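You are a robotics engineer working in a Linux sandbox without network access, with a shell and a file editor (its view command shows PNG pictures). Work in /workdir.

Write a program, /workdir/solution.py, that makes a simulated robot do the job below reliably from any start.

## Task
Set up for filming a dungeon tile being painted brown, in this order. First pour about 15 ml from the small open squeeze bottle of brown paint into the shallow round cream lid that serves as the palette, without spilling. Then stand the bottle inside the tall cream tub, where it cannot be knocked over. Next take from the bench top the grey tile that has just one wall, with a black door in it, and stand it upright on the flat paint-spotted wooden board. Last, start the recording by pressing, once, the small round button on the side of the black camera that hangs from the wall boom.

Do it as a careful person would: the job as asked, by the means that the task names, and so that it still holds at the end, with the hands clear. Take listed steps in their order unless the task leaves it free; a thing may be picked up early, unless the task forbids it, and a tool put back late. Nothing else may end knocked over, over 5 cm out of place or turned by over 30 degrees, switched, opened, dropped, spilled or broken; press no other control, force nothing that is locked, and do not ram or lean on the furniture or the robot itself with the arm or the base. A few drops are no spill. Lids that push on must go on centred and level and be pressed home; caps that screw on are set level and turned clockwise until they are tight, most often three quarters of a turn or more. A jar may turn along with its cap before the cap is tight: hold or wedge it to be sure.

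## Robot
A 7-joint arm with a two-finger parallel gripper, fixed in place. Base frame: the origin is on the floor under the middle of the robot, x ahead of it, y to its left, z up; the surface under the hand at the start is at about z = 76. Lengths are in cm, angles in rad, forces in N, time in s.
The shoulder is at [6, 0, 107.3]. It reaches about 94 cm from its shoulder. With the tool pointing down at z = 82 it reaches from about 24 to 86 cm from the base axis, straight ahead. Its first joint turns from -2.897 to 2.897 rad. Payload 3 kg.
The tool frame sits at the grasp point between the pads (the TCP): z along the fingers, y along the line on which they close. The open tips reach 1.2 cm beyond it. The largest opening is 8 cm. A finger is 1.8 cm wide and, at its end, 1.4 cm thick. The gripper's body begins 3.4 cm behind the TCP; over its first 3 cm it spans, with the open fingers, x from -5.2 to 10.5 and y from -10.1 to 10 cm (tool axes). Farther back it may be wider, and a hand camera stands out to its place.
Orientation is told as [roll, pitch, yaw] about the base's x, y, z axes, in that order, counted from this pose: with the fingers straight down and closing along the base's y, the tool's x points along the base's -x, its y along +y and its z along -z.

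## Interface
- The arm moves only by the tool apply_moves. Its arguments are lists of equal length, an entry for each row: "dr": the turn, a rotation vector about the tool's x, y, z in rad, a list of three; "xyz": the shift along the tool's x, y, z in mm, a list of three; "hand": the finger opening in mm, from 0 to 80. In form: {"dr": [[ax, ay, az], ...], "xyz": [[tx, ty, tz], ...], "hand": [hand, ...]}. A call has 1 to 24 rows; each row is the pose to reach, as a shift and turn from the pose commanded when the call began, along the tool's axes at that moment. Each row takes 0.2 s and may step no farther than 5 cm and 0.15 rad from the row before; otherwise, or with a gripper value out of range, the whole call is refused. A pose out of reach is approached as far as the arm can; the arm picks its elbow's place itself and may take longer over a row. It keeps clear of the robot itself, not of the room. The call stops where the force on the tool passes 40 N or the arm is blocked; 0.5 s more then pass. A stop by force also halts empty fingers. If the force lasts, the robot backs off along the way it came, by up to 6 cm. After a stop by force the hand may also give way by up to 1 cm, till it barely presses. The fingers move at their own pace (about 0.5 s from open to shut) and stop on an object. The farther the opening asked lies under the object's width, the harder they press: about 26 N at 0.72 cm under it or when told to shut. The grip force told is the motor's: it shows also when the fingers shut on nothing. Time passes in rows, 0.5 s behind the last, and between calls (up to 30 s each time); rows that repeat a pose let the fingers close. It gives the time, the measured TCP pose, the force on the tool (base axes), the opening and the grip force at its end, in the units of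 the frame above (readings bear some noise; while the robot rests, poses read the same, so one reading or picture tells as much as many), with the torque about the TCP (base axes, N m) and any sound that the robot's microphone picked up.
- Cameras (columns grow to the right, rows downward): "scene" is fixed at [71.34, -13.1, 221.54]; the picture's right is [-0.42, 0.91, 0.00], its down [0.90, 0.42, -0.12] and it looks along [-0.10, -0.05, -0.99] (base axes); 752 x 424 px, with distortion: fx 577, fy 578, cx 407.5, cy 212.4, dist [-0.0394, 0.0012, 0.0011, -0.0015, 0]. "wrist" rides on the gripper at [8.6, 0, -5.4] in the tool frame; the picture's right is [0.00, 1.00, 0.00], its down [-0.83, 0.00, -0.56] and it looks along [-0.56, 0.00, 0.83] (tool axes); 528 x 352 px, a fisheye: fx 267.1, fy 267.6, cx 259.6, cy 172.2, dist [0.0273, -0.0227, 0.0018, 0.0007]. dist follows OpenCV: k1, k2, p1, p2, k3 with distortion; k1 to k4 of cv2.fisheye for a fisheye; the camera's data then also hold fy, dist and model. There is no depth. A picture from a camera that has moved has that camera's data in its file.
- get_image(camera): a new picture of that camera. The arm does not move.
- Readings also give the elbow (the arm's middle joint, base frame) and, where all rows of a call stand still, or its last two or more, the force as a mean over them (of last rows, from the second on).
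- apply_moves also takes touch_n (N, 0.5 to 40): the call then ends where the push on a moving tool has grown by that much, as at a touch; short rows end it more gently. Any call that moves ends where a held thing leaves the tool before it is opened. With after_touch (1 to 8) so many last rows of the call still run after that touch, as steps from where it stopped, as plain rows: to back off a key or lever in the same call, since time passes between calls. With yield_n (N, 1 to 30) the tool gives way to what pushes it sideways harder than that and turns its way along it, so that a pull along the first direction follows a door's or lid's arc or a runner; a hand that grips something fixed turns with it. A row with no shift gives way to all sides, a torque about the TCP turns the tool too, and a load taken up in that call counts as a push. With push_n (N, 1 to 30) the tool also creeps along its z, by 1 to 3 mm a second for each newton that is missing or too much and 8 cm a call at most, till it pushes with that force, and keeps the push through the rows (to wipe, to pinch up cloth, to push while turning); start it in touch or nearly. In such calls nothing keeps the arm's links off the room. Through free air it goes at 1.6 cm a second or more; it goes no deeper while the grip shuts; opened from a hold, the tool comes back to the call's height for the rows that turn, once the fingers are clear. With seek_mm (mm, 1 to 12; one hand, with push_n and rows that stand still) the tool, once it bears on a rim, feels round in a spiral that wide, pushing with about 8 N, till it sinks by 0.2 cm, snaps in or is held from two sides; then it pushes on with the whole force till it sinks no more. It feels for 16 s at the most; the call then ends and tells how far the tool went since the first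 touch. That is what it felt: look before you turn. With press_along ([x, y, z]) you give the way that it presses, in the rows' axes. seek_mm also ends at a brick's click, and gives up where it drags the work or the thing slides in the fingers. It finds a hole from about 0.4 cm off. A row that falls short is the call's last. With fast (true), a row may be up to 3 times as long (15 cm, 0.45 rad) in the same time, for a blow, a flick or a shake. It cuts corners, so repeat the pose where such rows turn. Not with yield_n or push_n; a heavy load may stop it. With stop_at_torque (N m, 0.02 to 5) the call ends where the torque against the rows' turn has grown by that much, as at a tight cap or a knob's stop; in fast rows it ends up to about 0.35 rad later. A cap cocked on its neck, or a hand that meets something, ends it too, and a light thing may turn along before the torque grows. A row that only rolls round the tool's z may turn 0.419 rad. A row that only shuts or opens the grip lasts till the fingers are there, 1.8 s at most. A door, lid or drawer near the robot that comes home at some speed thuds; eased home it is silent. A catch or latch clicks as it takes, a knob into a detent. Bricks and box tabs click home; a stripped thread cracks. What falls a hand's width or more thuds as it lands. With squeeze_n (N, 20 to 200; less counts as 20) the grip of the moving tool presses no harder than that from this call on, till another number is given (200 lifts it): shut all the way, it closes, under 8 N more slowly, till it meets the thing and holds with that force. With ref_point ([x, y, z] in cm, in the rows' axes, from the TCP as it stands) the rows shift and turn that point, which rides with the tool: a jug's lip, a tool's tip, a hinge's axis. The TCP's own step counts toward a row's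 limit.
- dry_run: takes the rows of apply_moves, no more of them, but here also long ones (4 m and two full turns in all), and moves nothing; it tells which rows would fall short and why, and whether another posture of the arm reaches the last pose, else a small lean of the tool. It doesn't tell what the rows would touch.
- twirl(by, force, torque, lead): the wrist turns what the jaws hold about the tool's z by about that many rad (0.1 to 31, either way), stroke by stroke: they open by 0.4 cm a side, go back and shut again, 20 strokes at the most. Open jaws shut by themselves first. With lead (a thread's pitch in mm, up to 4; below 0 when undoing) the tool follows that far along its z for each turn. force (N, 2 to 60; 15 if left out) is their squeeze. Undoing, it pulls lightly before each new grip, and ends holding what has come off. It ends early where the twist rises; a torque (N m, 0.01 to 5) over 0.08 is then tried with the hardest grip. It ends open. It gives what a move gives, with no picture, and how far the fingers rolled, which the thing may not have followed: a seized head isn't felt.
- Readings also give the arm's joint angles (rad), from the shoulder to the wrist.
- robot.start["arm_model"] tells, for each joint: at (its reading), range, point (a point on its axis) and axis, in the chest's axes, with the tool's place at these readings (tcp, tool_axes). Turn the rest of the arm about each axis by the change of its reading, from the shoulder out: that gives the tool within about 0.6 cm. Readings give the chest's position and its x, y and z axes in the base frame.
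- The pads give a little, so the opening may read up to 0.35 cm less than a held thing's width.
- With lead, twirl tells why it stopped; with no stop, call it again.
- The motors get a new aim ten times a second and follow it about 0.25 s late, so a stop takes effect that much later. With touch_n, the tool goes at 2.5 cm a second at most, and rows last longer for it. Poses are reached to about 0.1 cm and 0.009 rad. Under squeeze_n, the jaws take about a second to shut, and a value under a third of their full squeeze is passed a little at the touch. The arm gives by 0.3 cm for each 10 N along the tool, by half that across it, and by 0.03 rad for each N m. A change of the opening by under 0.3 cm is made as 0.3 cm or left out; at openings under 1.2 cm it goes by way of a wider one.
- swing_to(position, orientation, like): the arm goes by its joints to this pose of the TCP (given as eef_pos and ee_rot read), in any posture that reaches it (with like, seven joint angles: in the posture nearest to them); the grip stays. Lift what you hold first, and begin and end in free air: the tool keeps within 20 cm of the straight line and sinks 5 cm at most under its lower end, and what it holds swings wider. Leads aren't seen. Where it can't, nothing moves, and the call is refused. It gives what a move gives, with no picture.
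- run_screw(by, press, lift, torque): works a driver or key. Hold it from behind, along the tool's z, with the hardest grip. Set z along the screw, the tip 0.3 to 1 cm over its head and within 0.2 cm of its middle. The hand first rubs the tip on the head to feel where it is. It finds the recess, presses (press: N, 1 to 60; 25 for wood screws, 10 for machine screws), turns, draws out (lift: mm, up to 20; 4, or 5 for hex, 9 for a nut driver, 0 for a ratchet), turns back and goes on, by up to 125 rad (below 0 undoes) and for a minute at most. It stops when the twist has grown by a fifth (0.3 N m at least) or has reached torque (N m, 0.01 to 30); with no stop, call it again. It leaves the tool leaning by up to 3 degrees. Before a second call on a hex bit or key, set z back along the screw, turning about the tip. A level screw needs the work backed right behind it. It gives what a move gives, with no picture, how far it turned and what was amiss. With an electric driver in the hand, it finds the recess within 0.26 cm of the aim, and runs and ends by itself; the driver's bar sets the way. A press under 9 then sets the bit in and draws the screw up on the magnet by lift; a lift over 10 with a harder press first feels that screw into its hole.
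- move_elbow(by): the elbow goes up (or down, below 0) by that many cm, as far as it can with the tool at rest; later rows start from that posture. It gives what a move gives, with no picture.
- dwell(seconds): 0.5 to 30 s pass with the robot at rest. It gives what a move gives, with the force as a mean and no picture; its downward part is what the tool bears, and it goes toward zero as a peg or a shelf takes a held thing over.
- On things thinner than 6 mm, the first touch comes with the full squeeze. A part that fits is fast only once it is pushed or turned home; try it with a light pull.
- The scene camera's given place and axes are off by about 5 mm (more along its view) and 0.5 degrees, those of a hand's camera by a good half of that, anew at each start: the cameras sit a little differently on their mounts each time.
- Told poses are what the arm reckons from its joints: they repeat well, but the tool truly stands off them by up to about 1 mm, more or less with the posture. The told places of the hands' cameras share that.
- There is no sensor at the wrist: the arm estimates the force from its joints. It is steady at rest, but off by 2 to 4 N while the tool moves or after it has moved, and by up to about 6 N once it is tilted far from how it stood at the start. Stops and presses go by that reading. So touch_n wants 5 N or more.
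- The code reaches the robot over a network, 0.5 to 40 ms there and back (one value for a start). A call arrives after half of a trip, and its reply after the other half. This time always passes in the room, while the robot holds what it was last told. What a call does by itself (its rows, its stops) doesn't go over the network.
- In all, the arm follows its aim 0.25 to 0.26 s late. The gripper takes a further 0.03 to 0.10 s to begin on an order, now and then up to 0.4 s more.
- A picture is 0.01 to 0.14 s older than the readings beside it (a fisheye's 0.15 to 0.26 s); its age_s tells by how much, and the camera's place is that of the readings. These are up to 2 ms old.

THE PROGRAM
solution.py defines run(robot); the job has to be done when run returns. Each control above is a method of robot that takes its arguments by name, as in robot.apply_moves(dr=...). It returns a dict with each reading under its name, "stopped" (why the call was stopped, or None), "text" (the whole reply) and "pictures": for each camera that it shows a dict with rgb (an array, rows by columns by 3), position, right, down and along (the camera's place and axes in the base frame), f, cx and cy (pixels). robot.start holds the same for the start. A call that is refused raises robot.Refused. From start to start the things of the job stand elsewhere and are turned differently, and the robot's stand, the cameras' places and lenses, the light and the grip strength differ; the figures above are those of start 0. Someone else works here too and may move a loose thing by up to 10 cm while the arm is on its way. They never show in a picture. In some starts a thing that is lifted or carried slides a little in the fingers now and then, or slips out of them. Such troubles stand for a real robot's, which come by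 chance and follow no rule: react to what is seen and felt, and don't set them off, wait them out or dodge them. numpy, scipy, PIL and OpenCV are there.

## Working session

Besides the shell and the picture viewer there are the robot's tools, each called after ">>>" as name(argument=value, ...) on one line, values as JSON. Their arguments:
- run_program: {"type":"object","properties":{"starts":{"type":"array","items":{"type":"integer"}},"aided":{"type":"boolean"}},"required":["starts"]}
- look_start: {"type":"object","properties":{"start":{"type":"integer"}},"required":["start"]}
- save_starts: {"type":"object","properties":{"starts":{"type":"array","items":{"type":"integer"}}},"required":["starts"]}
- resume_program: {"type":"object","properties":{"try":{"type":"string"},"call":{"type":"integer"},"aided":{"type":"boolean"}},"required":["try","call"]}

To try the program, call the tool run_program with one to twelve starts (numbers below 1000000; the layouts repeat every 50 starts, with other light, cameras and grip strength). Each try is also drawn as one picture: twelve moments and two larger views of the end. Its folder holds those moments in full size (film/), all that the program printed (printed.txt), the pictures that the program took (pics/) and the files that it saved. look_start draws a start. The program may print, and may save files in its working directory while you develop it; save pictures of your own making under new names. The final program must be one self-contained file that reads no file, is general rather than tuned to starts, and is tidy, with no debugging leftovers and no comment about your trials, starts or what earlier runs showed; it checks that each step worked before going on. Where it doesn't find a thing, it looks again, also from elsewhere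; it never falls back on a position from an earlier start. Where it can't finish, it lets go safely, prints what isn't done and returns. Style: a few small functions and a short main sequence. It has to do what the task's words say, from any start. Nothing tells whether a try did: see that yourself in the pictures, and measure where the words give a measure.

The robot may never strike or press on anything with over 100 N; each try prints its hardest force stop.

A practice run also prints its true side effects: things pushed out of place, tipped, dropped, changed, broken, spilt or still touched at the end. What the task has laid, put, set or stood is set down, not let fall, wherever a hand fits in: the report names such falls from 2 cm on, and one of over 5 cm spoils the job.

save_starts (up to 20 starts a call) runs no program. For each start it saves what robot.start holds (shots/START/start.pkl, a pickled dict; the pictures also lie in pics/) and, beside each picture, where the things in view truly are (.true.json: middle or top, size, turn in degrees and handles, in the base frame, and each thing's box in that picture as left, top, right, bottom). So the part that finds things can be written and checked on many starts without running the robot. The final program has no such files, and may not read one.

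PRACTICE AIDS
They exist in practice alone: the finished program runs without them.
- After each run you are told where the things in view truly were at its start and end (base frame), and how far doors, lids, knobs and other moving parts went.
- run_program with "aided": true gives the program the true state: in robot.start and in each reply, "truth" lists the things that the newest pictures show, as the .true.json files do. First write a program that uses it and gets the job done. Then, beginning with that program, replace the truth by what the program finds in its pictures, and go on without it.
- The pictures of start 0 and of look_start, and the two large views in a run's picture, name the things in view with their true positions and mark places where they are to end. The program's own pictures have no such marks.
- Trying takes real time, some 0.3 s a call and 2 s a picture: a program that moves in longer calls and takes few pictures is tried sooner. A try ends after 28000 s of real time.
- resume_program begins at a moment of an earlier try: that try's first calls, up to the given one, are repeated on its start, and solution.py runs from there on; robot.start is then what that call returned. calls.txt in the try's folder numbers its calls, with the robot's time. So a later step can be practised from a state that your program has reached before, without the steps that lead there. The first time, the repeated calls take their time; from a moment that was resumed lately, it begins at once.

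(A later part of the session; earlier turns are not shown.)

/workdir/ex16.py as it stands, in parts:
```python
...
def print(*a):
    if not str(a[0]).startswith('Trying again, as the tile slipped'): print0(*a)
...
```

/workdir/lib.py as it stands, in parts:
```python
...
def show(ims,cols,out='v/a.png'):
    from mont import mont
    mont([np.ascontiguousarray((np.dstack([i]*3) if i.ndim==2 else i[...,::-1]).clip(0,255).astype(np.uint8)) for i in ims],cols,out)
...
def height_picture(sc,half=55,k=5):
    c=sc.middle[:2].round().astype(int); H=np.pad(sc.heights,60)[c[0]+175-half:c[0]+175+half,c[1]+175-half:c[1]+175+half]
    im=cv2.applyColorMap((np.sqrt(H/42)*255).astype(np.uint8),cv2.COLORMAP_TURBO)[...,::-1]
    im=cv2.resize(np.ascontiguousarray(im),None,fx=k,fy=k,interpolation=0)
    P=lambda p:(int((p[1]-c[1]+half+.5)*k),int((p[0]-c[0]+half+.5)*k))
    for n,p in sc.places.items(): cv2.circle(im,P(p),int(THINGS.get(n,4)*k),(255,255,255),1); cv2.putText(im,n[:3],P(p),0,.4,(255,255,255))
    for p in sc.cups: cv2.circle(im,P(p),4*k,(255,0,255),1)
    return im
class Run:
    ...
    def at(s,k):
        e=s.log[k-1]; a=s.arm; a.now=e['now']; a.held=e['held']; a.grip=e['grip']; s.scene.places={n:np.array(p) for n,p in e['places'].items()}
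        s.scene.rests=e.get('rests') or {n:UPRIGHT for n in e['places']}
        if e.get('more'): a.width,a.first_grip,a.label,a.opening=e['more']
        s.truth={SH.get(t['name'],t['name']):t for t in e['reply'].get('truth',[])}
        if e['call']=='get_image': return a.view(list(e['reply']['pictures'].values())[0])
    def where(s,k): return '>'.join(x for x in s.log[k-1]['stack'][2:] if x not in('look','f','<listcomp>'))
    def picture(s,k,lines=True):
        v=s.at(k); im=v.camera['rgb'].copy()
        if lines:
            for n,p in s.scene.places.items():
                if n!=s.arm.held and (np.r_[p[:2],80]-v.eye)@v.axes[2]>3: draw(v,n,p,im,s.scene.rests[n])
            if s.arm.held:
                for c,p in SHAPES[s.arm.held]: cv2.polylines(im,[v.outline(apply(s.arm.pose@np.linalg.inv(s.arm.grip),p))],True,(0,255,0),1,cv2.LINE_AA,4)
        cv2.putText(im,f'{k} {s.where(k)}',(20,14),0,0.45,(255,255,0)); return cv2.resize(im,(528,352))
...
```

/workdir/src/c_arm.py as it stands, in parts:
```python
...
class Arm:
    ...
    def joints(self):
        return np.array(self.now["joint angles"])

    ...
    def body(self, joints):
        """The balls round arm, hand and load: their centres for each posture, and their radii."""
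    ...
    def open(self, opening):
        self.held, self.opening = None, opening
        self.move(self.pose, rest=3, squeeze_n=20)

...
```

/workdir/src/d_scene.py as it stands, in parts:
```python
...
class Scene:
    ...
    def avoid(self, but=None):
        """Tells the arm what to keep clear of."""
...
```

>>> run_program(starts=[427,425,413,420,434,424], aided=true)

```text
start 427: the program ran to its end; ended at 598 s after 282 calls; force stops 0; side effects: none; picture: runs/064_start427/film.png
truly, at the start (base frame, cm): earth stone paint bottle middle [41.2, 78.4, 81.1], turned -116.0 degrees; palette lid middle [56.5, 43.6, 76.9], turned 168.0 degrees; cream mixing tub middle [30.5, 80.5, 80.0], turned -136.0 degrees; single doorway tile middle [5.4, 75.9, 78.9], turned 19.0 degrees; drying board middle [26.1, 54.0, 76.3], turned 137.0 degrees; coiled steel cable middle [58.2, -1.2, 105.7]; spare toggle switch middle [68.1, -4.7, 109.3], turned to -20.0 degrees (shut -20.0, open 20.0); crumpled grey mailer bag middle [74.9, 3.9, 107.4], its own corners [[65.0, 5.9, 105.8], [74.3, -5.6, 106.2], [84.6, 2.3, 105.6], [75.2, 13.8, 106.2]], 70% lying open; overhead camera middle [34.4, 42.9, 102.7], turned to -35.0 degrees (shut -35.0, open 35.0); spare switch box middle [69.3, -6.4, 106.8], turned -45.0 degrees; castle grey paint bottle cap middle [59.4, 31.8, 87.5], turned -105.0 degrees; long narrow carton middle [75.1, -11.9, 112.1], turned -45.0 degrees; tripod camera shutter key middle [71.2, 26.4, 89.1], slid to -0.0 (shut 0.0, open 0.2)
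truly, at the end (base frame, cm): earth stone paint bottle middle [30.6, 80.3, 81.5], turned -39.0 degrees; palette lid middle [56.5, 43.6, 76.9], turned 168.0 degrees; cream mixing tub middle [30.5, 80.5, 80.0], turned -136.0 degrees; single doorway tile middle [26.1, 54.0, 79.5], turned -14.0 degrees; drying board middle [26.1, 54.0, 76.3], turned 137.0 degrees; overhead camera middle [34.4, 42.9, 102.7], turned to -35.0 degrees (shut -35.0, open 35.0)
truly, parts that move: spare toggle switch turns from -20 (shut) to 20 (open) degrees: -20 at the start, -20 to -20 on the way, -20 at the end; overhead camera turns from -35 (shut) to 35 (open) degrees: -35 at the start, -35 to -34.9 on the way, -35 at the end; tripod camera shutter key slides from 0 (shut) to 2 (open) mm: -0 at the start, -0 to -0 on the way, -0 at the end; camera boom turns from -12 (shut) to 75 (open) degrees: -12 at the start, -12 to -12 on the way, -12 at the end; tripod camera record key slides from 0 (shut) to 2 (open) mm: -0 at the start, -0 to -0 on the way, -0 at the end; wing unit fourth drawer slides from 0 (shut) to 110 (open) mm: 0 at the start, 0 to 0 on the way, 0 at the end; wing unit third drawer slides from 0 (shut) to 110 (open) mm: 0 at the start, 0 to 0 on the way, 0 at the end; overhead camera record key slides from 0 (shut) to 2 (open) mm: -0 at the start, -0 to 1.3 on the way, -0 at the end
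survey missed camera | tight | follow [ 0.  -0.   0.3  3.7] -0.72 | SLID bottle 51 [-0.  -0.  -0.1  0.1] | tight | SLID bottle 61 [-0.1 -0.   0.1 -5.2] | follow [ 0.   0.1  0.5 10.3] -0.57 | impassable lid -99.0 | tight | SLID bottle 65 [-0.1 -0.1 -0.2 -0.5] | SLID bottle 79 [-0.2 -0.1  0.1 -3.9] | follow [ 0.   0.2  0.5 15.5] -0.37 | impassable lid -99.0 | tight | SLID bottle 83 [-0.  -0.  -0.1  0.4] | SLID bottle 89 [-0.  -0.1  0.  -3.2] | follow [ 0.   0.2  0.4 17.8] -0.28 | tight | REFUSED swing_to it found no way there; nothing moved | tight | follow [ 0.   0.2  0.6 21.3] -0.42 | impassable lid -1.5 | tight | SLID bottle 110 [ 0.2  0.  -0.   0.5] | follow [ 0.   0.1  0.7 23.1] -0.40 | (86.3/86) | ml 8.4/62 | regrip | dim bottle [0.08 0.08 0.  ] 0.40 | REFUSED swing_to it found no way there; nothing moved | (87.6/86) | ml 8.9/63 | (89.1/87) | ml 13.0/48 | SLID bottle 214 [ 0.1 -0.  -0.3 -3.2] | ml 24.3/37/0.9 | ml 13.5/38 | SLID bottle 230 [ 0.   0.  -0.4  3. ] | button [ 33.45  46.13 103.58] yaw -27 q 0.93 | depth [-0.04 -0.02 -0.01] click | cpu 228

start 425: the program ran to its end; ended at 341 s after 178 calls; force stops 0; side effects: none; picture: runs/064_start425/film.png
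truly, at the start (base frame, cm): earth stone paint bottle middle [18.3, 69.9, 81.1], turned 106.0 degrees; palette lid middle [50.1, 44.3, 76.9], turned -28.0 degrees; cream mixing tub middle [30.7, 85.1, 80.0], turned 131.0 degrees; single doorway tile middle [23.4, 42.1, 78.9], turned 28.0 degrees; drying board middle [42.0, 58.0, 76.3], turned 88.0 degrees; overhead camera middle [49.0, 49.6, 102.7], turned to -35.0 degrees (shut -35.0, open 35.0)
truly, at the end (base frame, cm): earth stone paint bottle middle [30.5, 85.0, 81.5], turned 44.0 degrees; palette lid middle [50.1, 44.3, 76.9], turned -28.0 degrees; cream mixing tub middle [30.7, 85.1, 80.0], turned 131.0 degrees; single doorway tile middle [41.9, 57.5, 79.5], turned -108.0 degrees; drying board middle [42.0, 58.0, 76.3], turned 88.0 degrees; overhead camera middle [49.0, 49.6, 102.7], turned to -34.0 degrees (shut -35.0, open 35.0)
truly, parts that move: overhead camera turns from -35 (shut) to 35 (open) degrees: -35 at the start, -35 to -34 on the way, -34 at the end; camera boom turns from -12 (shut) to 75 (open) degrees: -12 at the start, -12 to -12 on the way, -12 at the end; overhead camera record key slides from 0 (shut) to 2 (open) mm: -0 at the start, -0 to 1.5 on the way, -0 at the end
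Trying again, as the tile slipped out of the fingers.
(86.6/85) | ml 8.6/73 | (88.3/87) | ml 9.2/65 | (89.2/89) | ml 14.8/57 | SLID bottle 87 [-0.1  0.   0.   2.9] | follow [ 0.  -0.1  0.   4.4] -0.81 | SLID bottle 89 [-0.  -0.  -0.1 -0. ] | STOP 111 travel the held thing left the tool; the commanded pose is now the measured one | found tile [29.2 59.8 78.6] up [-1.  0.  0.] | button [ 45.95  51.3  103.38] yaw 19 q 0.90 | depth [ 0.07  0.05 -0.08] click | cpu 79

start 413: the program ran to its end; ended at 311 s after 165 calls; force stops 0; side effects: none; picture: runs/064_start413/film.png
truly, at the start (base frame, cm): earth stone paint bottle middle [82.0, 26.5, 81.1], turned 33.0 degrees; palette lid middle [68.7, 1.7, 76.9], turned 30.0 degrees; cream mixing tub middle [68.1, 43.5, 80.0], turned -55.0 degrees; single doorway tile middle [48.4, 42.1, 78.9], turned -132.0 degrees; drying board middle [52.1, 17.0, 76.3], turned 128.0 degrees; overhead camera middle [73.3, 4.0, 102.7], turned to -35.0 degrees (shut -35.0, open 35.0)
truly, at the end (base frame, cm): earth stone paint bottle middle [67.2, 44.2, 81.5], turned 91.0 degrees; palette lid middle [68.7, 1.7, 76.9], turned 30.0 degrees; cream mixing tub middle [68.1, 43.5, 80.0], turned -55.0 degrees; single doorway tile middle [51.8, 16.9, 79.5], turned -157.0 degrees; drying board middle [52.1, 17.0, 76.3], turned 128.0 degrees; overhead camera record key middle [72.4, 7.2, 103.5], slid to -0.0 (shut 0.0, open 0.2)
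truly, parts that move: overhead camera turns from -35 (shut) to 35 (open) degrees: -35 at the start, -35 to -34.9 on the way, -34.9 at the end; overhead camera record key slides from 0 (shut) to 2 (open) mm: -0 at the start, -0 to 1.4 on the way, -0 at the end; tripod camera record key slides from 0 (shut) to 2 (open) mm: -0 at the start, -0 to -0 on the way, -0 at the end
(86.6/86) | ml 8.3/64 | (87.6/87) | ml 11.4/55 | ml 11.9/58 | (89.4/89) | ml 17.0/65 | MOVED single doorway tile [48.4 42.1 78.9]->[50.5 49.3 78.9] tilt 0 call 106 | lost tile [ 0.21 -1.35 -0.04] 0.01 | found tile [50.5 48.9 76. ] up [0. 0. 1.] | button [ 72.38   7.28 103.45] yaw -29 q 0.94 | depth [-0.09  0.03 -0.  ] click | cpu 85

start 420: the program ran to its end; ended at 437 s after 245 calls; force stops 0; side effects: none; picture: runs/064_start420/film.png
truly, at the start (base frame, cm): earth stone paint bottle middle [65.2, 39.2, 81.1], turned -33.0 degrees; palette lid middle [44.3, 23.7, 76.9], turned -177.0 degrees; cream mixing tub middle [83.7, 27.0, 80.0], turned 173.0 degrees; single doorway tile middle [57.9, 24.1, 78.9], turned 141.0 degrees; drying board middle [34.4, 41.2, 76.3], turned 88.0 degrees; overhead camera record key middle [46.3, 8.9, 103.5], slid to -0.0 (shut 0.0, open 0.2); overhead camera middle [44.6, 6.0, 102.7], turned to -35.0 degrees (shut -35.0, open 35.0); camera boom middle [72.1, 4.2, 142.0], turned to -12.0 degrees (shut -12.0, open 75.0)
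truly, at the end (base frame, cm): earth stone paint bottle middle [83.4, 27.0, 81.5], turned 15.0 degrees; palette lid middle [44.3, 23.7, 76.9], turned -177.0 degrees; cream mixing tub middle [83.7, 27.0, 80.0], turned 173.0 degrees; single doorway tile middle [34.0, 41.6, 79.5], turned -168.0 degrees; drying board middle [34.4, 41.2, 76.3], turned 88.0 degrees; overhead camera record key middle [46.3, 8.9, 103.5], slid to -0.0 (shut 0.0, open 0.2); overhead camera middle [44.6, 6.0, 102.7], turned to -35.0 degrees (shut -35.0, open 35.0)
truly, parts that move: overhead camera record key slides from 0 (shut) to 2 (open) mm: -0 at the start, -0 to 1.4 on the way, -0 at the end; overhead camera turns from -35 (shut) to 35 (open) degrees: -35 at the start, -35 to -35 on the way, -35 at the end; camera boom turns from -12 (shut) to 75 (open) degrees: -12 at the start, -12 to -12 on the way, -12 at the end; centre unit first drawer slides from 0 (shut) to 110 (open) mm: -0 at the start, -0 to -0 on the way, -0 at the end; centre unit second drawer slides from 0 (shut) to 110 (open) mm: 0 at the start, 0 to 0 on the way, 0 at the end
Trying again, as the bottle slipped out of the fingers.
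Trying again, as the lid has left its place.
Trying again, as the tile slipped out of the fingers.
STOP 30 take stopped in row 4: the held thing left the tool; the commanded pose is now t | found bottle [65.5 39.1 76. ] up [0. 0. 1.] | lost lid [-0.05 -0.06  0.  ] 0.20 | (86.8/87) | ml 9.2/60 | (87.5/88) | ml 12.0/44 | ml 9.3/38 | ml 15.3/60 | MOVED single doorway tile [57.9 24.1 78.9]->[67.4 26.5 78.9] tilt 0 call 159 | lost tile [ 1.15 -0.31  0.06] 0.01 | found tile [67.4 26.3 76. ] up [0. 0. 1.] | STOP 187 take stopped in row 7: the held thing left the tool; the commanded pose is now t | found tile [66.9 24.6 76. ] up [0. 0. 1.] | button [ 46.16   9.06 103.62] yaw -76 q 0.92 | depth [ 0.1  -0.    0.03] click | cpu 114

start 434: the program ran to its end; ended at 327 s after 175 calls; force stops 0; side effects: none; picture: runs/064_start434/film.png
truly, at the start (base frame, cm): earth stone paint bottle middle [25.8, 42.1, 81.1], turned 85.0 degrees; palette lid middle [57.9, 45.3, 76.9], turned -19.0 degrees; cream mixing tub middle [31.4, 86.9, 80.0], turned 46.0 degrees; single doorway tile middle [5.8, 75.2, 78.9], turned 28.0 degrees; drying board middle [7.8, 50.2, 76.3], turned 165.0 degrees; overhead camera middle [34.4, 42.9, 102.7], turned to -35.0 degrees (shut -35.0, open 35.0)
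truly, at the end (base frame, cm): earth stone paint bottle middle [31.2, 87.1, 81.5], turned -141.0 degrees; palette lid middle [57.9, 45.3, 76.9], turned -19.0 degrees; cream mixing tub middle [31.6, 86.9, 80.0], turned 46.0 degrees; single doorway tile middle [7.7, 50.1, 79.5], turned 15.0 degrees; drying board middle [7.8, 50.2, 76.3], turned 165.0 degrees; overhead camera middle [34.4, 42.9, 102.7], turned to -35.0 degrees (shut -35.0, open 35.0)
truly, parts that move: overhead camera turns from -35 (shut) to 35 (open) degrees: -35 at the start, -35 to -35 on the way, -35 at the end; spare toggle switch turns from -20 (shut) to 20 (open) degrees: -20 at the start, -20 to -20 on the way, -20 at the end; camera boom turns from -12 (shut) to 75 (open) degrees: -12 at the start, -12 to -12 on the way, -12 at the end; wing unit fourth drawer slides from 0 (shut) to 110 (open) mm: 0 at the start, 0 to 0 on the way, 0 at the end; tripod camera shutter key slides from 0 (shut) to 2 (open) mm: -0 at the start, -0 to -0 on the way, -0 at the end; tripod camera record key slides from 0 (shut) to 2 (open) mm: -0 at the start, -0 to -0 on the way, -0 at the end; wing unit third drawer slides from 0 (shut) to 110 (open) mm: 0 at the start, 0 to 0 on the way, 0 at the end; near unit first drawer slides from 0 (shut) to 110 (open) mm: 0 at the start, 0 to 0 on the way, 0 at the end
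tight | (86.7/86) | ml 9.4/60 | (88.0/88) | ml 15.7/48 | ml 14.8/61 | MOVED single doorway tile [ 5.8 75.2 78.9]->[ 1.1 68.6 78.9] tilt 0 call 118 | lost tile [0.3  1.03 0.01] 0.01 | found tile [ 1.3 68.7 76. ] up [0. 0. 1.] | button [ 33.52  46.09 103.62] yaw -27 q 0.95 | depth [-0.08  0.06  0.04] click | cpu 94

start 424: the program ran to its end; ended at 293 s after 150 calls; force stops 0; side effects: none; picture: runs/064_start424/film.png
truly, at the start (base frame, cm): earth stone paint bottle middle [31.9, 56.2, 81.1], turned -120.0 degrees; palette lid middle [56.5, 41.5, 76.9], turned 133.0 degrees; cream mixing tub middle [73.0, 57.1, 80.0], turned 151.0 degrees; single doorway tile middle [51.6, 61.1, 78.9], turned -68.0 degrees; drying board middle [21.5, 42.9, 76.3], turned 13.0 degrees; overhead camera middle [55.6, 21.6, 102.7], turned to -35.0 degrees (shut -35.0, open 35.0)
truly, at the end (base frame, cm): earth stone paint bottle middle [73.0, 56.9, 81.5], turned 154.0 degrees; palette lid middle [56.5, 41.5, 76.9], turned 133.0 degrees; cream mixing tub middle [73.0, 57.1, 80.0], turned 151.0 degrees; single doorway tile middle [21.5, 42.8, 79.5], turned -78.0 degrees; drying board middle [21.5, 42.9, 76.3], turned 13.0 degrees; overhead camera middle [55.6, 21.6, 102.7], turned to -35.0 degrees (shut -35.0, open 35.0)
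truly, parts that move: overhead camera turns from -35 (shut) to 35 (open) degrees: -35 at the start, -35 to -35 on the way, -35 at the end; overhead camera record key slides from 0 (shut) to 2 (open) mm: -0 at the start, -0 to 1.4 on the way, -0 at the end; centre unit first drawer slides from 0 (shut) to 110 (open) mm: -0 at the start, -0 to -0 on the way, -0 at the end; centre unit second drawer slides from 0 (shut) to 110 (open) mm: 0 at the start, 0 to 0 on the way, 0 at the end; camera boom turns from -12 (shut) to 75 (open) degrees: -12 at the start, -12 to -12 on the way, -12 at the end
MOVED earth stone paint bottle [31.9 56.2 81.1]->[32.1 56.4 81.1] tilt 1 call 26 | (86.9/85) | ml 24.9/15/0.7 | ml 9.2/60 | (87.8/86) | ml 8.8/67 | (88.8/87) | ml 9.9/66 | (90.6/88) | ml 13.7/58 | button [ 54.75  24.99 103.62] yaw -32 q 0.96 | depth [-0.08  0.01  0.06] click | cpu 67
```

>>> run_program(starts=[521,526,528,529,530,531,532,533,535,539], aided=true)

```text
start 521: the program ran to its end; ended at 444 s after 229 calls; force stops 0; side effects: none; picture: runs/065_start521/film.png
truly, at the start (base frame, cm): earth stone paint bottle middle [60.3, -40.5, 81.1], turned -84.0 degrees; palette lid middle [42.8, -39.6, 76.9], turned 30.0 degrees; cream mixing tub middle [82.1, -41.6, 80.0], turned -173.0 degrees; single doorway tile middle [52.2, -17.7, 78.9], turned 92.0 degrees; drying board middle [28.6, -24.0, 76.3], turned 111.0 degrees; overhead camera record key middle [46.3, -41.1, 103.5], slid to -0.0 (shut 0.0, open 0.2); overhead camera middle [44.6, -44.0, 102.7], turned to -35.0 degrees (shut -35.0, open 35.0); camera boom middle [72.1, -45.8, 142.0], turned to -12.0 degrees (shut -12.0, open 75.0)
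truly, at the end (base frame, cm): earth stone paint bottle middle [81.9, -41.7, 81.5], turned -66.0 degrees; palette lid middle [42.8, -39.6, 76.9], turned 30.0 degrees; cream mixing tub middle [82.1, -41.6, 80.0], turned -173.0 degrees; single doorway tile middle [28.4, -24.0, 79.5], turned -9.0 degrees; drying board middle [28.6, -24.0, 76.3], turned 111.0 degrees; overhead camera middle [44.6, -44.0, 102.7], turned to -32.2 degrees (shut -35.0, open 35.0)
truly, parts that move: overhead camera record key slides from 0 (shut) to 2 (open) mm: -0 at the start, -0 to 1.5 on the way, -0 at the end; overhead camera turns from -35 (shut) to 35 (open) degrees: -35 at the start, -35 to -32.2 on the way, -32.2 at the end; camera boom turns from -12 (shut) to 75 (open) degrees: -12 at the start, -12 to -12 on the way, -12 at the end; tripod camera shutter key slides from 0 (shut) to 2 (open) mm: -0 at the start, -0 to -0 on the way, -0 at the end; centre unit first drawer slides from 0 (shut) to 110 (open) mm: -0 at the start, -0 to -0 on the way, -0 at the end; centre unit second drawer slides from 0 (shut) to 110 (open) mm: 0 at the start, 0 to 0 on the way, 0 at the end; centre unit third drawer slides from 0 (shut) to 110 (open) mm: 0 at the start, 0 to 0 on the way, 0 at the end
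Trying again, as the tile slipped out of the fingers.
Trying again, as the tile isn't to be found.
tight | (86.8/85) | ml 8.1/63 | (88.2/87) | ml 9.9/56 | ml 9.8/62 | (89.2/88) | ml 14.3/58 | STOP 125 travel the held thing left the tool; the commanded pose is now the measured one | tight | tight | tight | dim tile [ 0.04 -0.07  0.03] 0.40 | button [ 46.16 -40.95 103.5 ] yaw -73 q 0.92 | depth [ 0.07  0.1  -0.09] click | cpu 154

start 526: the program ran to its end; ended at 250 s after 126 calls; force stops 0; side effects: none; picture: runs/065_start526/film.png
truly, at the start (base frame, cm): earth stone paint bottle middle [67.3, 44.0, 81.1], turned -67.0 degrees; palette lid middle [59.7, 7.5, 76.9], turned -171.0 degrees; cream mixing tub middle [82.2, 19.0, 80.0], turned -138.0 degrees; single doorway tile middle [67.8, 18.2, 78.9], turned -54.0 degrees; drying board middle [44.3, 20.6, 76.3], turned 43.0 degrees; overhead camera middle [80.3, 4.0, 102.7], turned to -35.0 degrees (shut -35.0, open 35.0)
truly, at the end (base frame, cm): earth stone paint bottle middle [82.1, 19.2, 81.5], turned -175.0 degrees; palette lid middle [59.7, 7.5, 76.9], turned -171.0 degrees; cream mixing tub middle [82.2, 19.0, 80.0], turned -138.0 degrees; single doorway tile middle [44.3, 20.4, 79.5], turned -18.0 degrees; drying board middle [44.3, 20.6, 76.3], turned 43.0 degrees
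truly, parts that move: overhead camera turns from -35 (shut) to 35 (open) degrees: -35 at the start, -35 to -34.9 on the way, -34.9 at the end; overhead camera record key slides from 0 (shut) to 2 (open) mm: -0 at the start, -0 to 1.3 on the way, -0 at the end; camera boom turns from -12 (shut) to 75 (open) degrees: -12 at the start, -12 to -12 on the way, -12 at the end
(86.7/86) | ml 4.3/52 | ml 7.7/46 | ml 9.1/67 | (88.1/87) | ml 13.3/64 | button [ 79.35   7.32 103.45] yaw -26 q 0.94 | depth [ 0.06  0.03 -0.02] click | cpu 71

start 528: the program ran to its end; ended at 283 s after 144 calls; force stops 0; side effects: none; picture: runs/065_start528/film.png
truly, at the start (base frame, cm): earth stone paint bottle middle [84.1, 30.6, 81.1], turned 178.0 degrees; palette lid middle [65.5, 3.7, 76.9], turned -158.0 degrees; cream mixing tub middle [85.0, 42.0, 80.0], turned 83.0 degrees; single doorway tile middle [46.5, 27.7, 78.9], turned 45.0 degrees; drying board middle [59.1, 17.4, 76.3], turned 144.0 degrees
truly, at the end (base frame, cm): earth stone paint bottle middle [84.7, 41.8, 81.5], turned -166.0 degrees; palette lid middle [65.5, 3.7, 76.9], turned -158.0 degrees; cream mixing tub middle [85.0, 42.0, 80.0], turned 83.0 degrees; single doorway tile middle [59.2, 17.2, 79.5], turned 24.0 degrees; drying board middle [59.1, 17.4, 76.3], turned 144.0 degrees; overhead camera middle [73.3, 4.0, 102.7], turned to -34.9 degrees (shut -35.0, open 35.0)
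truly, parts that move: overhead camera turns from -35 (shut) to 35 (open) degrees: -35 at the start, -35 to -34.9 on the way, -34.9 at the end; overhead camera record key slides from 0 (shut) to 2 (open) mm: -0 at the start, -0 to 1.3 on the way, -0 at the end; camera boom turns from -12 (shut) to 75 (open) degrees: -12 at the start, -12 to -12 on the way, -12 at the end; tripod camera shutter key slides from 0 (shut) to 2 (open) mm: -0 at the start, -0 to -0 on the way, -0 at the end; tripod camera record key slides from 0 (shut) to 2 (open) mm: -0 at the start, -0 to -0 on the way, -0 at the end
(86.6/85) | ml 8.2/60 | (88.1/86) | ml 10.0/53 | ml 8.3/60 | (88.9/88) | ml 13.0/45 | ml 13.0/47 | ml 16.5/56 | button [ 72.29   7.06 103.45] yaw -29 q 0.96 | depth [-0.09  0.05 -0.01] click | cpu 77

start 529: the program ran to its end; ended at 217 s after 111 calls; force stops 0; side effects: none; picture: runs/065_start529/film.png
truly, at the start (base frame, cm): earth stone paint bottle middle [69.5, -22.5, 81.1], turned 143.0 degrees; palette lid middle [64.1, -46.3, 76.9], turned 4.0 degrees; cream mixing tub middle [80.0, -28.5, 80.0], turned -112.0 degrees; single doorway tile middle [52.8, -37.3, 78.9], turned -41.0 degrees; drying board middle [47.6, -21.9, 76.3], turned 162.0 degrees; overhead camera record key middle [61.3, -46.1, 103.5], slid to -0.0 (shut 0.0, open 0.2)
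truly, at the end (base frame, cm): earth stone paint bottle middle [79.9, -28.4, 81.5], turned 82.0 degrees; palette lid middle [64.1, -46.3, 76.9], turned 4.0 degrees; cream mixing tub middle [80.0, -28.5, 80.0], turned -112.0 degrees; single doorway tile middle [47.6, -22.0, 79.5], turned -18.0 degrees; drying board middle [47.6, -21.9, 76.3], turned 162.0 degrees
truly, parts that move: overhead camera record key slides from 0 (shut) to 2 (open) mm: -0 at the start, -0 to 1.4 on the way, -0 at the end; overhead camera turns from -35 (shut) to 35 (open) degrees: -35 at the start, -35 to -34 on the way, -34 at the end
(86.7/86) | ml 10.1/69 | (87.8/87) | ml 12.8/63 | button [ 61.5  -45.9  103.38] yaw -74 q 0.93 | depth [-0.05 -0.01 -0.03] click | cpu 68

start 530: the program ran to its end; ended at 307 s after 165 calls; force stops 0; side effects: none; picture: runs/065_start530/film.png
truly, at the start (base frame, cm): earth stone paint bottle middle [23.3, 54.5, 81.1], turned 91.0 degrees; palette lid middle [48.9, 46.1, 76.9], turned 123.0 degrees; cream mixing tub middle [48.9, 61.3, 80.0], turned 25.0 degrees; single doorway tile middle [36.8, 65.8, 78.9], turned -93.0 degrees; drying board middle [30.8, 38.6, 76.3], turned -70.0 degrees; overhead camera middle [54.0, 54.6, 102.7], turned to -35.0 degrees (shut -35.0, open 35.0)
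truly, at the end (base frame, cm): earth stone paint bottle middle [48.9, 61.4, 81.5], turned -103.0 degrees; palette lid middle [48.9, 46.1, 76.9], turned 123.0 degrees; cream mixing tub middle [48.9, 61.3, 80.0], turned 25.0 degrees; single doorway tile middle [29.5, 64.4, 78.9], turned -97.0 degrees; drying board middle [30.8, 38.6, 76.3], turned -70.0 degrees
truly, parts that move: overhead camera turns from -35 (shut) to 35 (open) degrees: -35 at the start, -35 to -35 on the way, -35 at the end
Trying again, as the bottle slipped out of the fingers.
Trying again, as no clear way for the arm.
Trying again, as no clear way for the arm.
Trying again, as no clear way for the arm.
Stopped, as no clear way for the arm. Not done: stand the tile on the board; start the recording
STOP 26 take stopped in row 6: the held thing left the tool; the commanded pose is now t | found bottle [23.5 54.7 76. ] up [0. 0. 1.] | (86.8/87) | follow [ 0.  -0.   0.1  3.5] -0.68 | ml 8.3/62 | (88.2/88) | ml 12.5/44 | ml 22.5/36 | ml 15.5/66 | tight | SLID bottle 101 [-0.1  0.   0.3 -5.7] | follow [ 0.  -0.   0.3 12.1] -0.64 | SLID bottle 105 [-0.1 -0.1 -0.1  0.8] | tight | tight | tight | tight | tight | tight | MOVED single doorway tile [36.8 65.8 78.9]->[29.5 64.4 78.9] tilt 0 call 139 | tight | tight | tight | tight | tight | tight | tight | tight | tight | tight | tight | cpu 96

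start 531: the program ran to its end; ended at 417 s after 221 calls; force stops 0; side effects: none; picture: runs/065_start531/film.png
truly, at the start (base frame, cm): earth stone paint bottle middle [74.6, 47.2, 81.1], turned 65.0 degrees; palette lid middle [68.2, 30.9, 76.9], turned -128.0 degrees; cream mixing tub middle [56.2, 39.0, 80.0], turned 31.0 degrees; single doorway tile middle [45.3, 42.1, 78.9], turned -55.0 degrees; drying board middle [42.3, 23.8, 76.3], turned 105.0 degrees; overhead camera middle [62.7, 21.7, 102.7], turned to -35.0 degrees (shut -35.0, open 35.0)
truly, at the end (base frame, cm): earth stone paint bottle middle [56.0, 38.9, 81.5], turned 125.0 degrees; palette lid middle [68.2, 30.9, 76.9], turned -128.0 degrees; cream mixing tub middle [56.2, 39.0, 80.0], turned 31.0 degrees; single doorway tile middle [42.6, 23.6, 79.5], turned 0.0 degrees; drying board middle [42.4, 23.9, 76.3], turned 105.0 degrees; overhead camera record key middle [61.8, 24.9, 103.4], slid to -0.0 (shut 0.0, open 0.2)
truly, parts that move: overhead camera turns from -35 (shut) to 35 (open) degrees: -35 at the start, -35 to -32.4 on the way, -32.4 at the end; overhead camera record key slides from 0 (shut) to 2 (open) mm: -0 at the start, -0 to 1.3 on the way, -0 at the end; camera boom turns from -12 (shut) to 75 (open) degrees: -12 at the start, -12 to -12 on the way, -12 at the end; centre unit first drawer slides from 0 (shut) to 110 (open) mm: -0 at the start, -0 to -0 on the way, -0 at the end; centre unit second drawer slides from 0 (shut) to 110 (open) mm: 0 at the start, 0 to 0 on the way, 0 at the end
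Trying again, as the arm was stopped: stopped in row 7: the arm was blocked (hand on something outside); the commanded pose is now the measured one.
STOP 38 pour_portion stopped in row 9: the arm was blocked; the commanded pose is now the measur | STOP 39 pour_portion stopped in row 7: the arm was blocked (hand on something outside); the comm | tight | follow [-0.5  0.   0.2  0. ] -0.57 | tight | (87.2/86) | ml 7.3/56 | ml 10.2/67 | (87.7/87) | ml 9.6/57 | tight | (88.8/88) | ml 17.3/39 | ml 15.2/63 | tight | button [ 61.67  25.11 103.25] yaw -26 q 0.95 | depth [ 0.03 -0.05 -0.02] click | cpu 99

start 532: the program ran to its end; ended at 244 s after 125 calls; force stops 0; side effects: none; picture: runs/065_start532/film.png
truly, at the start (base frame, cm): earth stone paint bottle middle [60.1, 27.6, 81.1], turned 140.0 degrees; palette lid middle [84.4, 16.3, 76.9], turned 132.0 degrees; cream mixing tub middle [63.8, 41.0, 80.0], turned -173.0 degrees; single doorway tile middle [78.8, 21.9, 78.9], turned 143.0 degrees; drying board middle [56.5, 14.2, 76.3], turned -10.0 degrees
truly, at the end (base frame, cm): earth stone paint bottle middle [63.7, 40.9, 81.5], turned -9.0 degrees; palette lid middle [84.4, 16.3, 76.9], turned 132.0 degrees; cream mixing tub middle [63.8, 41.0, 80.0], turned -173.0 degrees; single doorway tile middle [56.4, 14.2, 79.5], turned 155.0 degrees; drying board middle [56.5, 14.2, 76.3], turned -10.0 degrees
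truly, parts that move: overhead camera turns from -35 (shut) to 35 (open) degrees: -35 at the start, -35 to -35 on the way, -35 at the end; camera boom turns from -12 (shut) to 75 (open) degrees: -12 at the start, -12 to -12 on the way, -12 at the end; overhead camera record key slides from 0 (shut) to 2 (open) mm: -0 at the start, -0 to 1.2 on the way, -0 at the end
(87.0/86) | ml 9.3/64 | (88.4/86) | ml 10.4/54 | ml 10.5/55 | ml 10.4/56 | button [ 79.27   7.31 103.38] yaw -26 q 0.92 | depth [0.08 0.01 0.  ] click | cpu 69

start 533: the program ran to its end; ended at 387 s after 186 calls; force stops 0; side effects: none; picture: runs/065_start533/film.png
truly, at the start (base frame, cm): earth stone paint bottle middle [58.1, 40.2, 81.1], turned 134.0 degrees; palette lid middle [43.4, 14.1, 76.9], turned -73.0 degrees; cream mixing tub middle [71.6, 50.6, 80.0], turned -53.0 degrees; single doorway tile middle [28.7, 41.4, 78.9], turned 118.0 degrees; drying board middle [32.4, 24.9, 76.3], turned 47.0 degrees; overhead camera middle [55.6, 21.6, 102.7], turned to -35.0 degrees (shut -35.0, open 35.0)
truly, at the end (base frame, cm): earth stone paint bottle middle [71.6, 50.6, 81.5], turned 129.0 degrees; palette lid middle [43.4, 14.1, 76.9], turned -73.0 degrees; cream mixing tub middle [71.6, 50.6, 80.0], turned -53.0 degrees; single doorway tile middle [32.5, 24.7, 79.5], turned -28.0 degrees; drying board middle [32.4, 24.9, 76.3], turned 47.0 degrees; overhead camera middle [55.6, 21.6, 102.7], turned to -34.9 degrees (shut -35.0, open 35.0)
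truly, parts that move: overhead camera turns from -35 (shut) to 35 (open) degrees: -35 at the start, -35 to -34.9 on the way, -34.9 at the end; camera boom turns from -12 (shut) to 75 (open) degrees: -12 at the start, -12 to -12 on the way, -12 at the end; tripod camera shutter key slides from 0 (shut) to 2 (open) mm: -0 at the start, -0 to -0 on the way, -0 at the end; tripod camera record key slides from 0 (shut) to 2 (open) mm: -0 at the start, -0 to -0 on the way, -0 at the end; centre unit third drawer slides from 0 (shut) to 110 (open) mm: 0 at the start, 0 to 0 on the way, 0 at the end; centre unit second drawer slides from 0 (shut) to 110 (open) mm: 0 at the start, 0 to 0 on the way, 0 at the end; centre unit fourth drawer slides from 0 (shut) to 110 (open) mm: 0 at the start, 0 to 0 on the way, 0 at the end; centre unit first drawer slides from 0 (shut) to 110 (open) mm: -0 at the start, -0 to -0 on the way, -0 at the end
(86.7/87) | ml 6.7/55 | ml 9.5/31/0.8 | ml 9.2/63 | (87.7/87) | ml 9.2/61 | (89.2/89) | ml 12.3/41 | ml 21.7/36 | ml 16.7/66 | tight | button [ 54.72  24.79 103.38] yaw -26 q 0.97 | depth [-0.15  0.04  0.06] click | cpu 161

start 535: the program ran to its end; ended at 262 s after 141 calls; force stops 0; side effects: none; picture: runs/065_start535/film.png
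truly, at the start (base frame, cm): earth stone paint bottle middle [18.0, -76.1, 81.1], turned -109.0 degrees; palette lid middle [5.3, -75.4, 76.9], turned -34.0 degrees; cream mixing tub middle [33.0, -59.8, 80.0], turned 67.0 degrees; single doorway tile middle [23.8, -55.1, 78.9], turned 112.0 degrees; drying board middle [-1.1, -64.7, 76.3], turned 62.0 degrees; overhead camera record key middle [10.7, -75.9, 103.5], slid to -0.0 (shut 0.0, open 0.2); overhead camera middle [7.5, -76.8, 102.7], turned to -35.0 degrees (shut -35.0, open 35.0)
truly, at the end (base frame, cm): earth stone paint bottle middle [32.9, -60.0, 81.5], turned -78.0 degrees; palette lid middle [5.3, -75.4, 76.9], turned -34.0 degrees; cream mixing tub middle [33.0, -59.8, 80.0], turned 67.0 degrees; single doorway tile middle [-0.9, -64.6, 79.5], turned 78.0 degrees; drying board middle [-1.1, -64.7, 76.3], turned 62.0 degrees
truly, parts that move: overhead camera record key slides from 0 (shut) to 2 (open) mm: -0 at the start, -0 to 1.3 on the way, -0 at the end; overhead camera turns from -35 (shut) to 35 (open) degrees: -35 at the start, -35 to -34.9 on the way, -34.9 at the end; tripod camera shutter key slides from 0 (shut) to 2 (open) mm: -0 at the start, -0 to -0 on the way, -0 at the end; tripod camera record key slides from 0 (shut) to 2 (open) mm: -0 at the start, -0 to -0 on the way, -0 at the end
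(87.0/86) | ml 8.4/57/0.8 | (88.3/88) | ml 12.7/46/0.9 | ml 12.6/54 | SLID bottle 75 [ 0.   0.1 -0.1 -2. ] | ml 10.1/41 | SLID bottle 85 [ 0.   0.1 -0.1  1.8] | button [ 10.56 -75.97 103.5 ] yaw -116 q 0.93 | depth [-0.21  0.05 -0.02] click | cpu 68

start 539: the program ran to its end; ended at 379 s after 196 calls; force stops 0; side effects: none; picture: runs/065_start539/film.png
truly, at the start (base frame, cm): earth stone paint bottle middle [72.2, 30.1, 81.1], turned 173.0 degrees; palette lid middle [72.4, 2.6, 76.9], turned -156.0 degrees; cream mixing tub middle [74.8, 37.5, 80.0], turned -89.0 degrees; single doorway tile middle [63.3, 52.8, 78.9], turned -150.0 degrees; drying board middle [49.0, 39.9, 76.3], turned 105.0 degrees; overhead camera middle [54.6, 16.0, 102.7], turned to -35.0 degrees (shut -35.0, open 35.0)
truly, at the end (base frame, cm): earth stone paint bottle middle [74.7, 37.4, 81.5], turned -97.0 degrees; palette lid middle [72.4, 2.6, 76.9], turned -156.0 degrees; cream mixing tub middle [74.8, 37.5, 80.0], turned -89.0 degrees; single doorway tile middle [49.0, 39.9, 79.5], turned -135.0 degrees; drying board middle [49.0, 39.9, 76.3], turned 105.0 degrees; overhead camera record key middle [56.3, 18.9, 103.5], slid to -0.0 (shut 0.0, open 0.2); overhead camera middle [54.6, 16.0, 102.7], turned to -35.0 degrees (shut -35.0, open 35.0)
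truly, parts that move: overhead camera turns from -35 (shut) to 35 (open) degrees: -35 at the start, -35 to -35 on the way, -35 at the end; spare toggle switch turns from -20 (shut) to 20 (open) degrees: -20 at the start, -20 to -20 on the way, -20 at the end; camera boom turns from -12 (shut) to 75 (open) degrees: -12 at the start, -12 to -12 on the way, -12 at the end; tripod camera shutter key slides from 0 (shut) to 2 (open) mm: -0 at the start, -0 to -0 on the way, -0 at the end; tripod camera record key slides from 0 (shut) to 2 (open) mm: -0 at the start, -0 to -0 on the way, -0 at the end; overhead camera record key slides from 0 (shut) to 2 (open) mm: -0 at the start, -0 to 1.3 on the way, -0 at the end
tight | tight | REFUSED swing_to it found no way there; nothing moved | tight | (86.6/86) | ml 7.9/49 | ml 8.1/56 | ml 24.7/17 | (88.4/88) | ml 16.1/52 | ml 13.9/52 | ml 24.6/25/0.8 | button [ 56.12  19.23 103.68] yaw -74 q 0.95 | depth [0.27 0.   0.03] click | cpu 113
```

```bash
cd /workdir && export OMP_NUM_THREADS=1 OPENBLAS_NUM_THREADS=1 && cat > t105.py <<'E'
from lib import *
r=Run('065_start530')
for k in range(108,166):
    e=r.log[k-1]
    if e['call']=='get_image': print(k,r.where(k),end='; ')
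r.at(112); sc=r.scene; print(sc.places, sc.cups)
ims=[cv2.resize(height_picture(sc),(528,352)), r.picture(r.pics[5])]+[r.picture(k) for k in r.pics[-4:]]
show(ims,3)
E
python3 t105.py
```

```text
110 stow>attempt>stow_bottle>reach>confirm; 112 stow>attempt>stow_bottle>watch; 120 stow>inspect; 124 <lambda>>attempt>move_tile>take>reach>go>look_round; 129 <lambda>>attempt>move_tile>take>reach>go>look_round; 133 <lambda>>attempt>move_tile>take>reach>go>look_round; 139 <lambda>>attempt>move_tile>take>reach>go>look_round; 144 <lambda>>attempt>move_tile>take>reach>go>look_round; 152 <lambda>>attempt>move_tile>take>reach>go>look_round; 156 <lambda>>attempt>move_tile>take>reach>go>look_round; 161 <lambda>>attempt>move_tile>take>reach>go>look_round; {'camera': array([53.29908754, 54.92867342,  0.28679939]), 'board': array([30.99908754, 38.32867342,  1.9193951 ]), 'bottle': array([23.61402546, 54.60226047,  0.        ]), 'lid': array([48.80133759, 46.05806765,  0.        ]), 'tub': array([48.81332586, 61.34395354,  0.        ]), 'tile': array([37.19908754, 65.62867342,  6.15958653])} [array([54.69908754, 77.82867342,  0.        ])]
```

View /workdir/v/a.png

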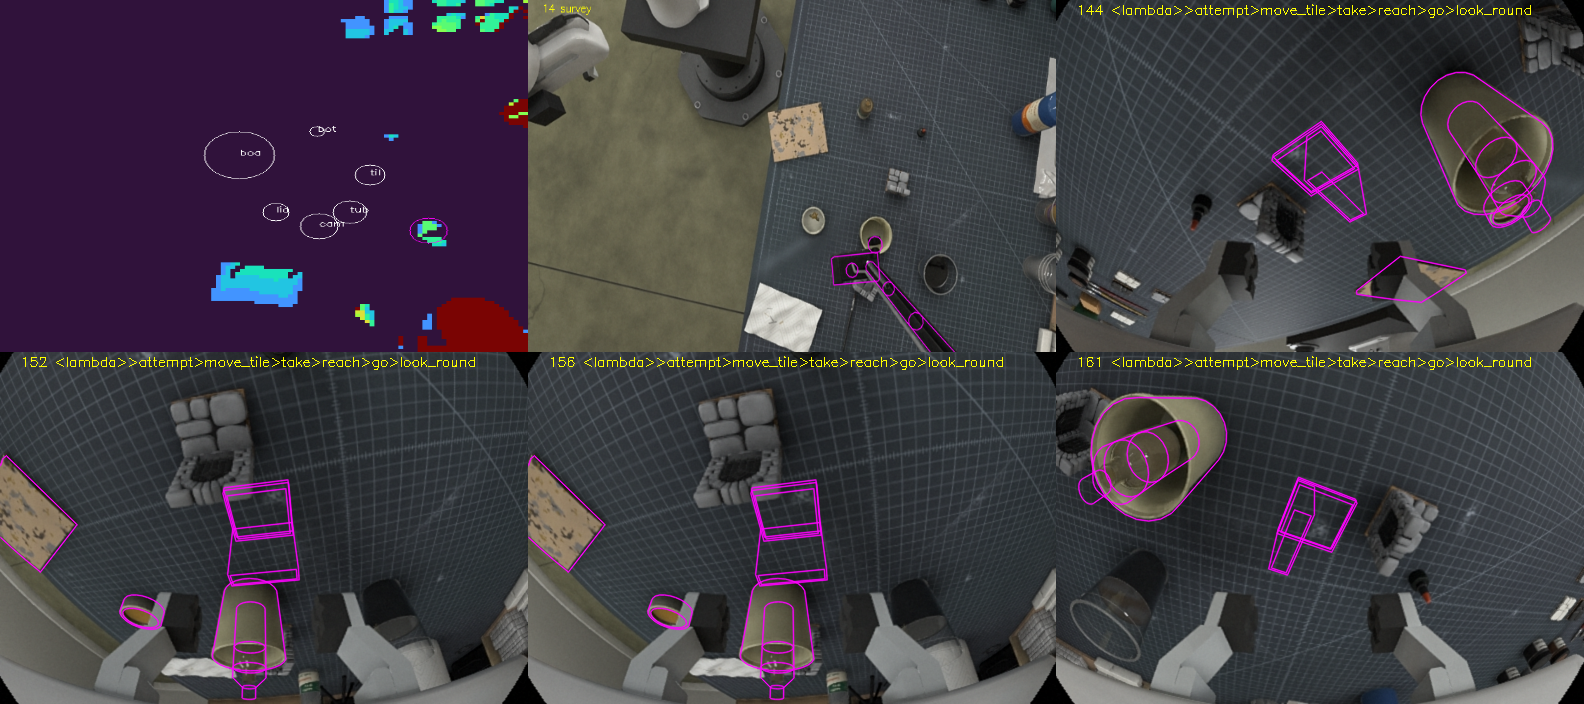

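```bash
cd /workdir && export OMP_NUM_THREADS=1 OPENBLAS_NUM_THREADS=1 && cat > t106.py <<'E'
from lib import *
r=Run('065_start531')
for k in range(30,48):
    e=r.log[k-1]; r.at(k); n=e['now']
    print(k,e['call'][:9],r.where(k)[-30:],np.round(n['eef_pos'],1),np.round(n['joint angles'],2),np.round(n['force']),np.round(n['elbow']) if k>36 and k<41 else '')
print(open('runs/065_start531/notes.txt').read()[:600])
r.at(38); sc=r.scene; sc.avoid('lid'); c,rad=r.arm.body(r.arm.joints[None]); d,j=r.arm.obstacles.query(c[0]); b=np.argsort(d-rad)[:4]; print(b,(d-rad)[b].round(1),r.arm.obstacles.data[j[b]].round(),c[0][b].round()); print(r.arm.low,r.arm.high, sc.places['camera'])
ims=[r.picture(k) for k in r.pics if 30<k<50][:4]
r=Run('065_start521'); ims+=[r.picture(k) for k in r.pics if 125<k and r.log[k-1]['args']['camera']=='wrist'][:8]
show(ims,4)
E
python3 t106.py
```

```text
30 swing_to _portion>reach>go>travel>swing [ 49.8  53.4 149. ] [-1.16 -0.72  1.5   1.12  0.06  1.    0.24] [ 3. -1.  1.] 
31 swing_to _portion>reach>go>travel>swing [ 48.8  38.8 160.1] [-0.75 -0.42  1.15  1.22 -0.01  1.04 -0.31] [4. 1. 1.] 
32 swing_to _portion>reach>go>travel>swing [ 58.6  28.7 153.5] [-0.35 -0.12  0.8   1.29 -0.06  1.1  -0.87] [3. 0. 0.] 
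33 swing_to _portion>reach>go>travel>swing [ 60.8  44.3 133.2] [ 0.13  0.18  0.55  1.45  0.26  0.94 -1.24] [ 1.  2. -0.] 
34 swing_to _portion>reach>go>travel>swing [ 64.3  44.2 109.7] [ 0.44  0.46  0.2   1.43  0.14  1.05 -1.84] [1. 2. 1.] 
35 swing_to _portion>reach>go>travel>swing [61.5 40.4 88.6] [ 0.75  0.75 -0.13  1.41 -0.01  1.18 -2.44] [ 0.  0. -1.] 
36 dwell r_portion>reach>go>travel>wait [61.5 40.4 88.6] [ 0.75  0.75 -0.13  1.41 -0.01  1.18 -2.44] [ 0.  0. -1.] 
37 get_image mpt>pour_portion>reach>confirm [61.5 40.4 88.6] [ 0.75  0.75 -0.13  1.41 -0.01  1.18 -2.44] [ 0.  0. -1.] [ 27.  18. 125.]
38 apply_mov pour>attempt>pour_portion>move [68.2 31.9 83.9] [ 0.81  0.76 -0.32  1.66 -0.31  0.71 -2.22] [ 1. -0. -0.] [ 27.  18. 125.]
39 apply_mov pour>attempt>pour_portion>move [69.8 30.9 82.6] [ 0.84  0.81 -0.38  1.66 -0.4   0.61 -2.12] [ 3. -0. -1.] [ 27.  19. 124.]
40 swing_to empt>free_hand>go>travel>swing [69.5 35.  83.6] [ 0.8   0.8  -0.28  1.6  -0.49  0.64 -1.52] [ 2. -1. -1.] [ 27.  19. 124.]
41 swing_to empt>free_hand>go>travel>swing [ 40.6  47.8 100.2] [ 0.96  0.3   0.16  1.87 -0.64  1.25 -1.99] [ 2. -1.  0.] 
42 swing_to empt>free_hand>go>travel>swing [47.8 50.3 98.5] [ 0.96  0.43  0.06  1.75 -0.67  1.09 -1.32] [ 1. -1.  0.] 
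43 swing_to empt>free_hand>go>travel>swing [55.2 51.7 97. ] [ 0.9   0.55  0.02  1.62 -0.7   0.94 -0.66] [ 1.  1. -2.] 
44 swing_to empt>free_hand>go>travel>swing [62.2 52.  95.4] [ 0.85  0.67 -0.03  1.49 -0.74  0.79  0.02] [ 2.  0. -1.] 
45 swing_to empt>free_hand>go>travel>swing [68.6 51.6 94. ] [ 0.82  0.8  -0.1   1.37 -0.76  0.63  0.7 ] [ 2. -0.  0.] 
46 swing_to empt>free_hand>go>travel>swing [71.4 49.6 91.8] [ 0.78  0.88 -0.1   1.29 -0.88  0.67  1.18] [ 4. -0. -1.] 
47 swing_to empt>free_hand>go>travel>swing [74.1 47.4 89.7] [ 0.76  0.96 -0.11  1.21 -0.99  0.71  1.67] [4. 0. 0.] 
confirm bottle [-0.39  0.54  0.  ] 0.54
confirm bottle [0. 0. 0.] 0.49
slide [-0.4  -0.05  0.19  0.  ] -0.47
inhand 37 [-0.03 -0.02 -0.35 -0.01]
slide [ 0.    0.11  0.05 -1.91] -0.39
confirm lid [0.01 0.59 0.  ] 0.82
pour option [ 2.88  0.3   4.4  10.  ]
STOP 38 pour_portion stopped in row 9: the arm was blocked; the commanded pose is now the measur
STOP 39 pour_portion stopped in row 7: the arm was blocked (hand on something outside); the comm
tight
down None [ 0.   -0.04 -0.26] [3.9, 0.5, -0.5]
MOVED earth stone paint bottle [62.9 40.  86.7]->[74.6 47.2 81.1] tilt 0 call 58
confirm bottle [-
[10 33 22 34] [1.2 2.9 3.3 3.7] [[ 62.  28. 103.]
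 [ 77.  34.  81.]
 [ 64.  23.  99.]
 [ 76.  35.  84.]] [[ 56.  32. 103.]
 [ 74.  30.  81.]
 [ 65.  27.  94.]
 [ 72.  31.  82.]]
[-2.86234 -1.72788 -2.86234  0.10472 -2.86234 -0.57596 -3.64774] [2.86234 1.72788 2.86234 3.03687 2.86234 3.12414 2.07694] [64.84012611 21.65770546  5.82138592]
```

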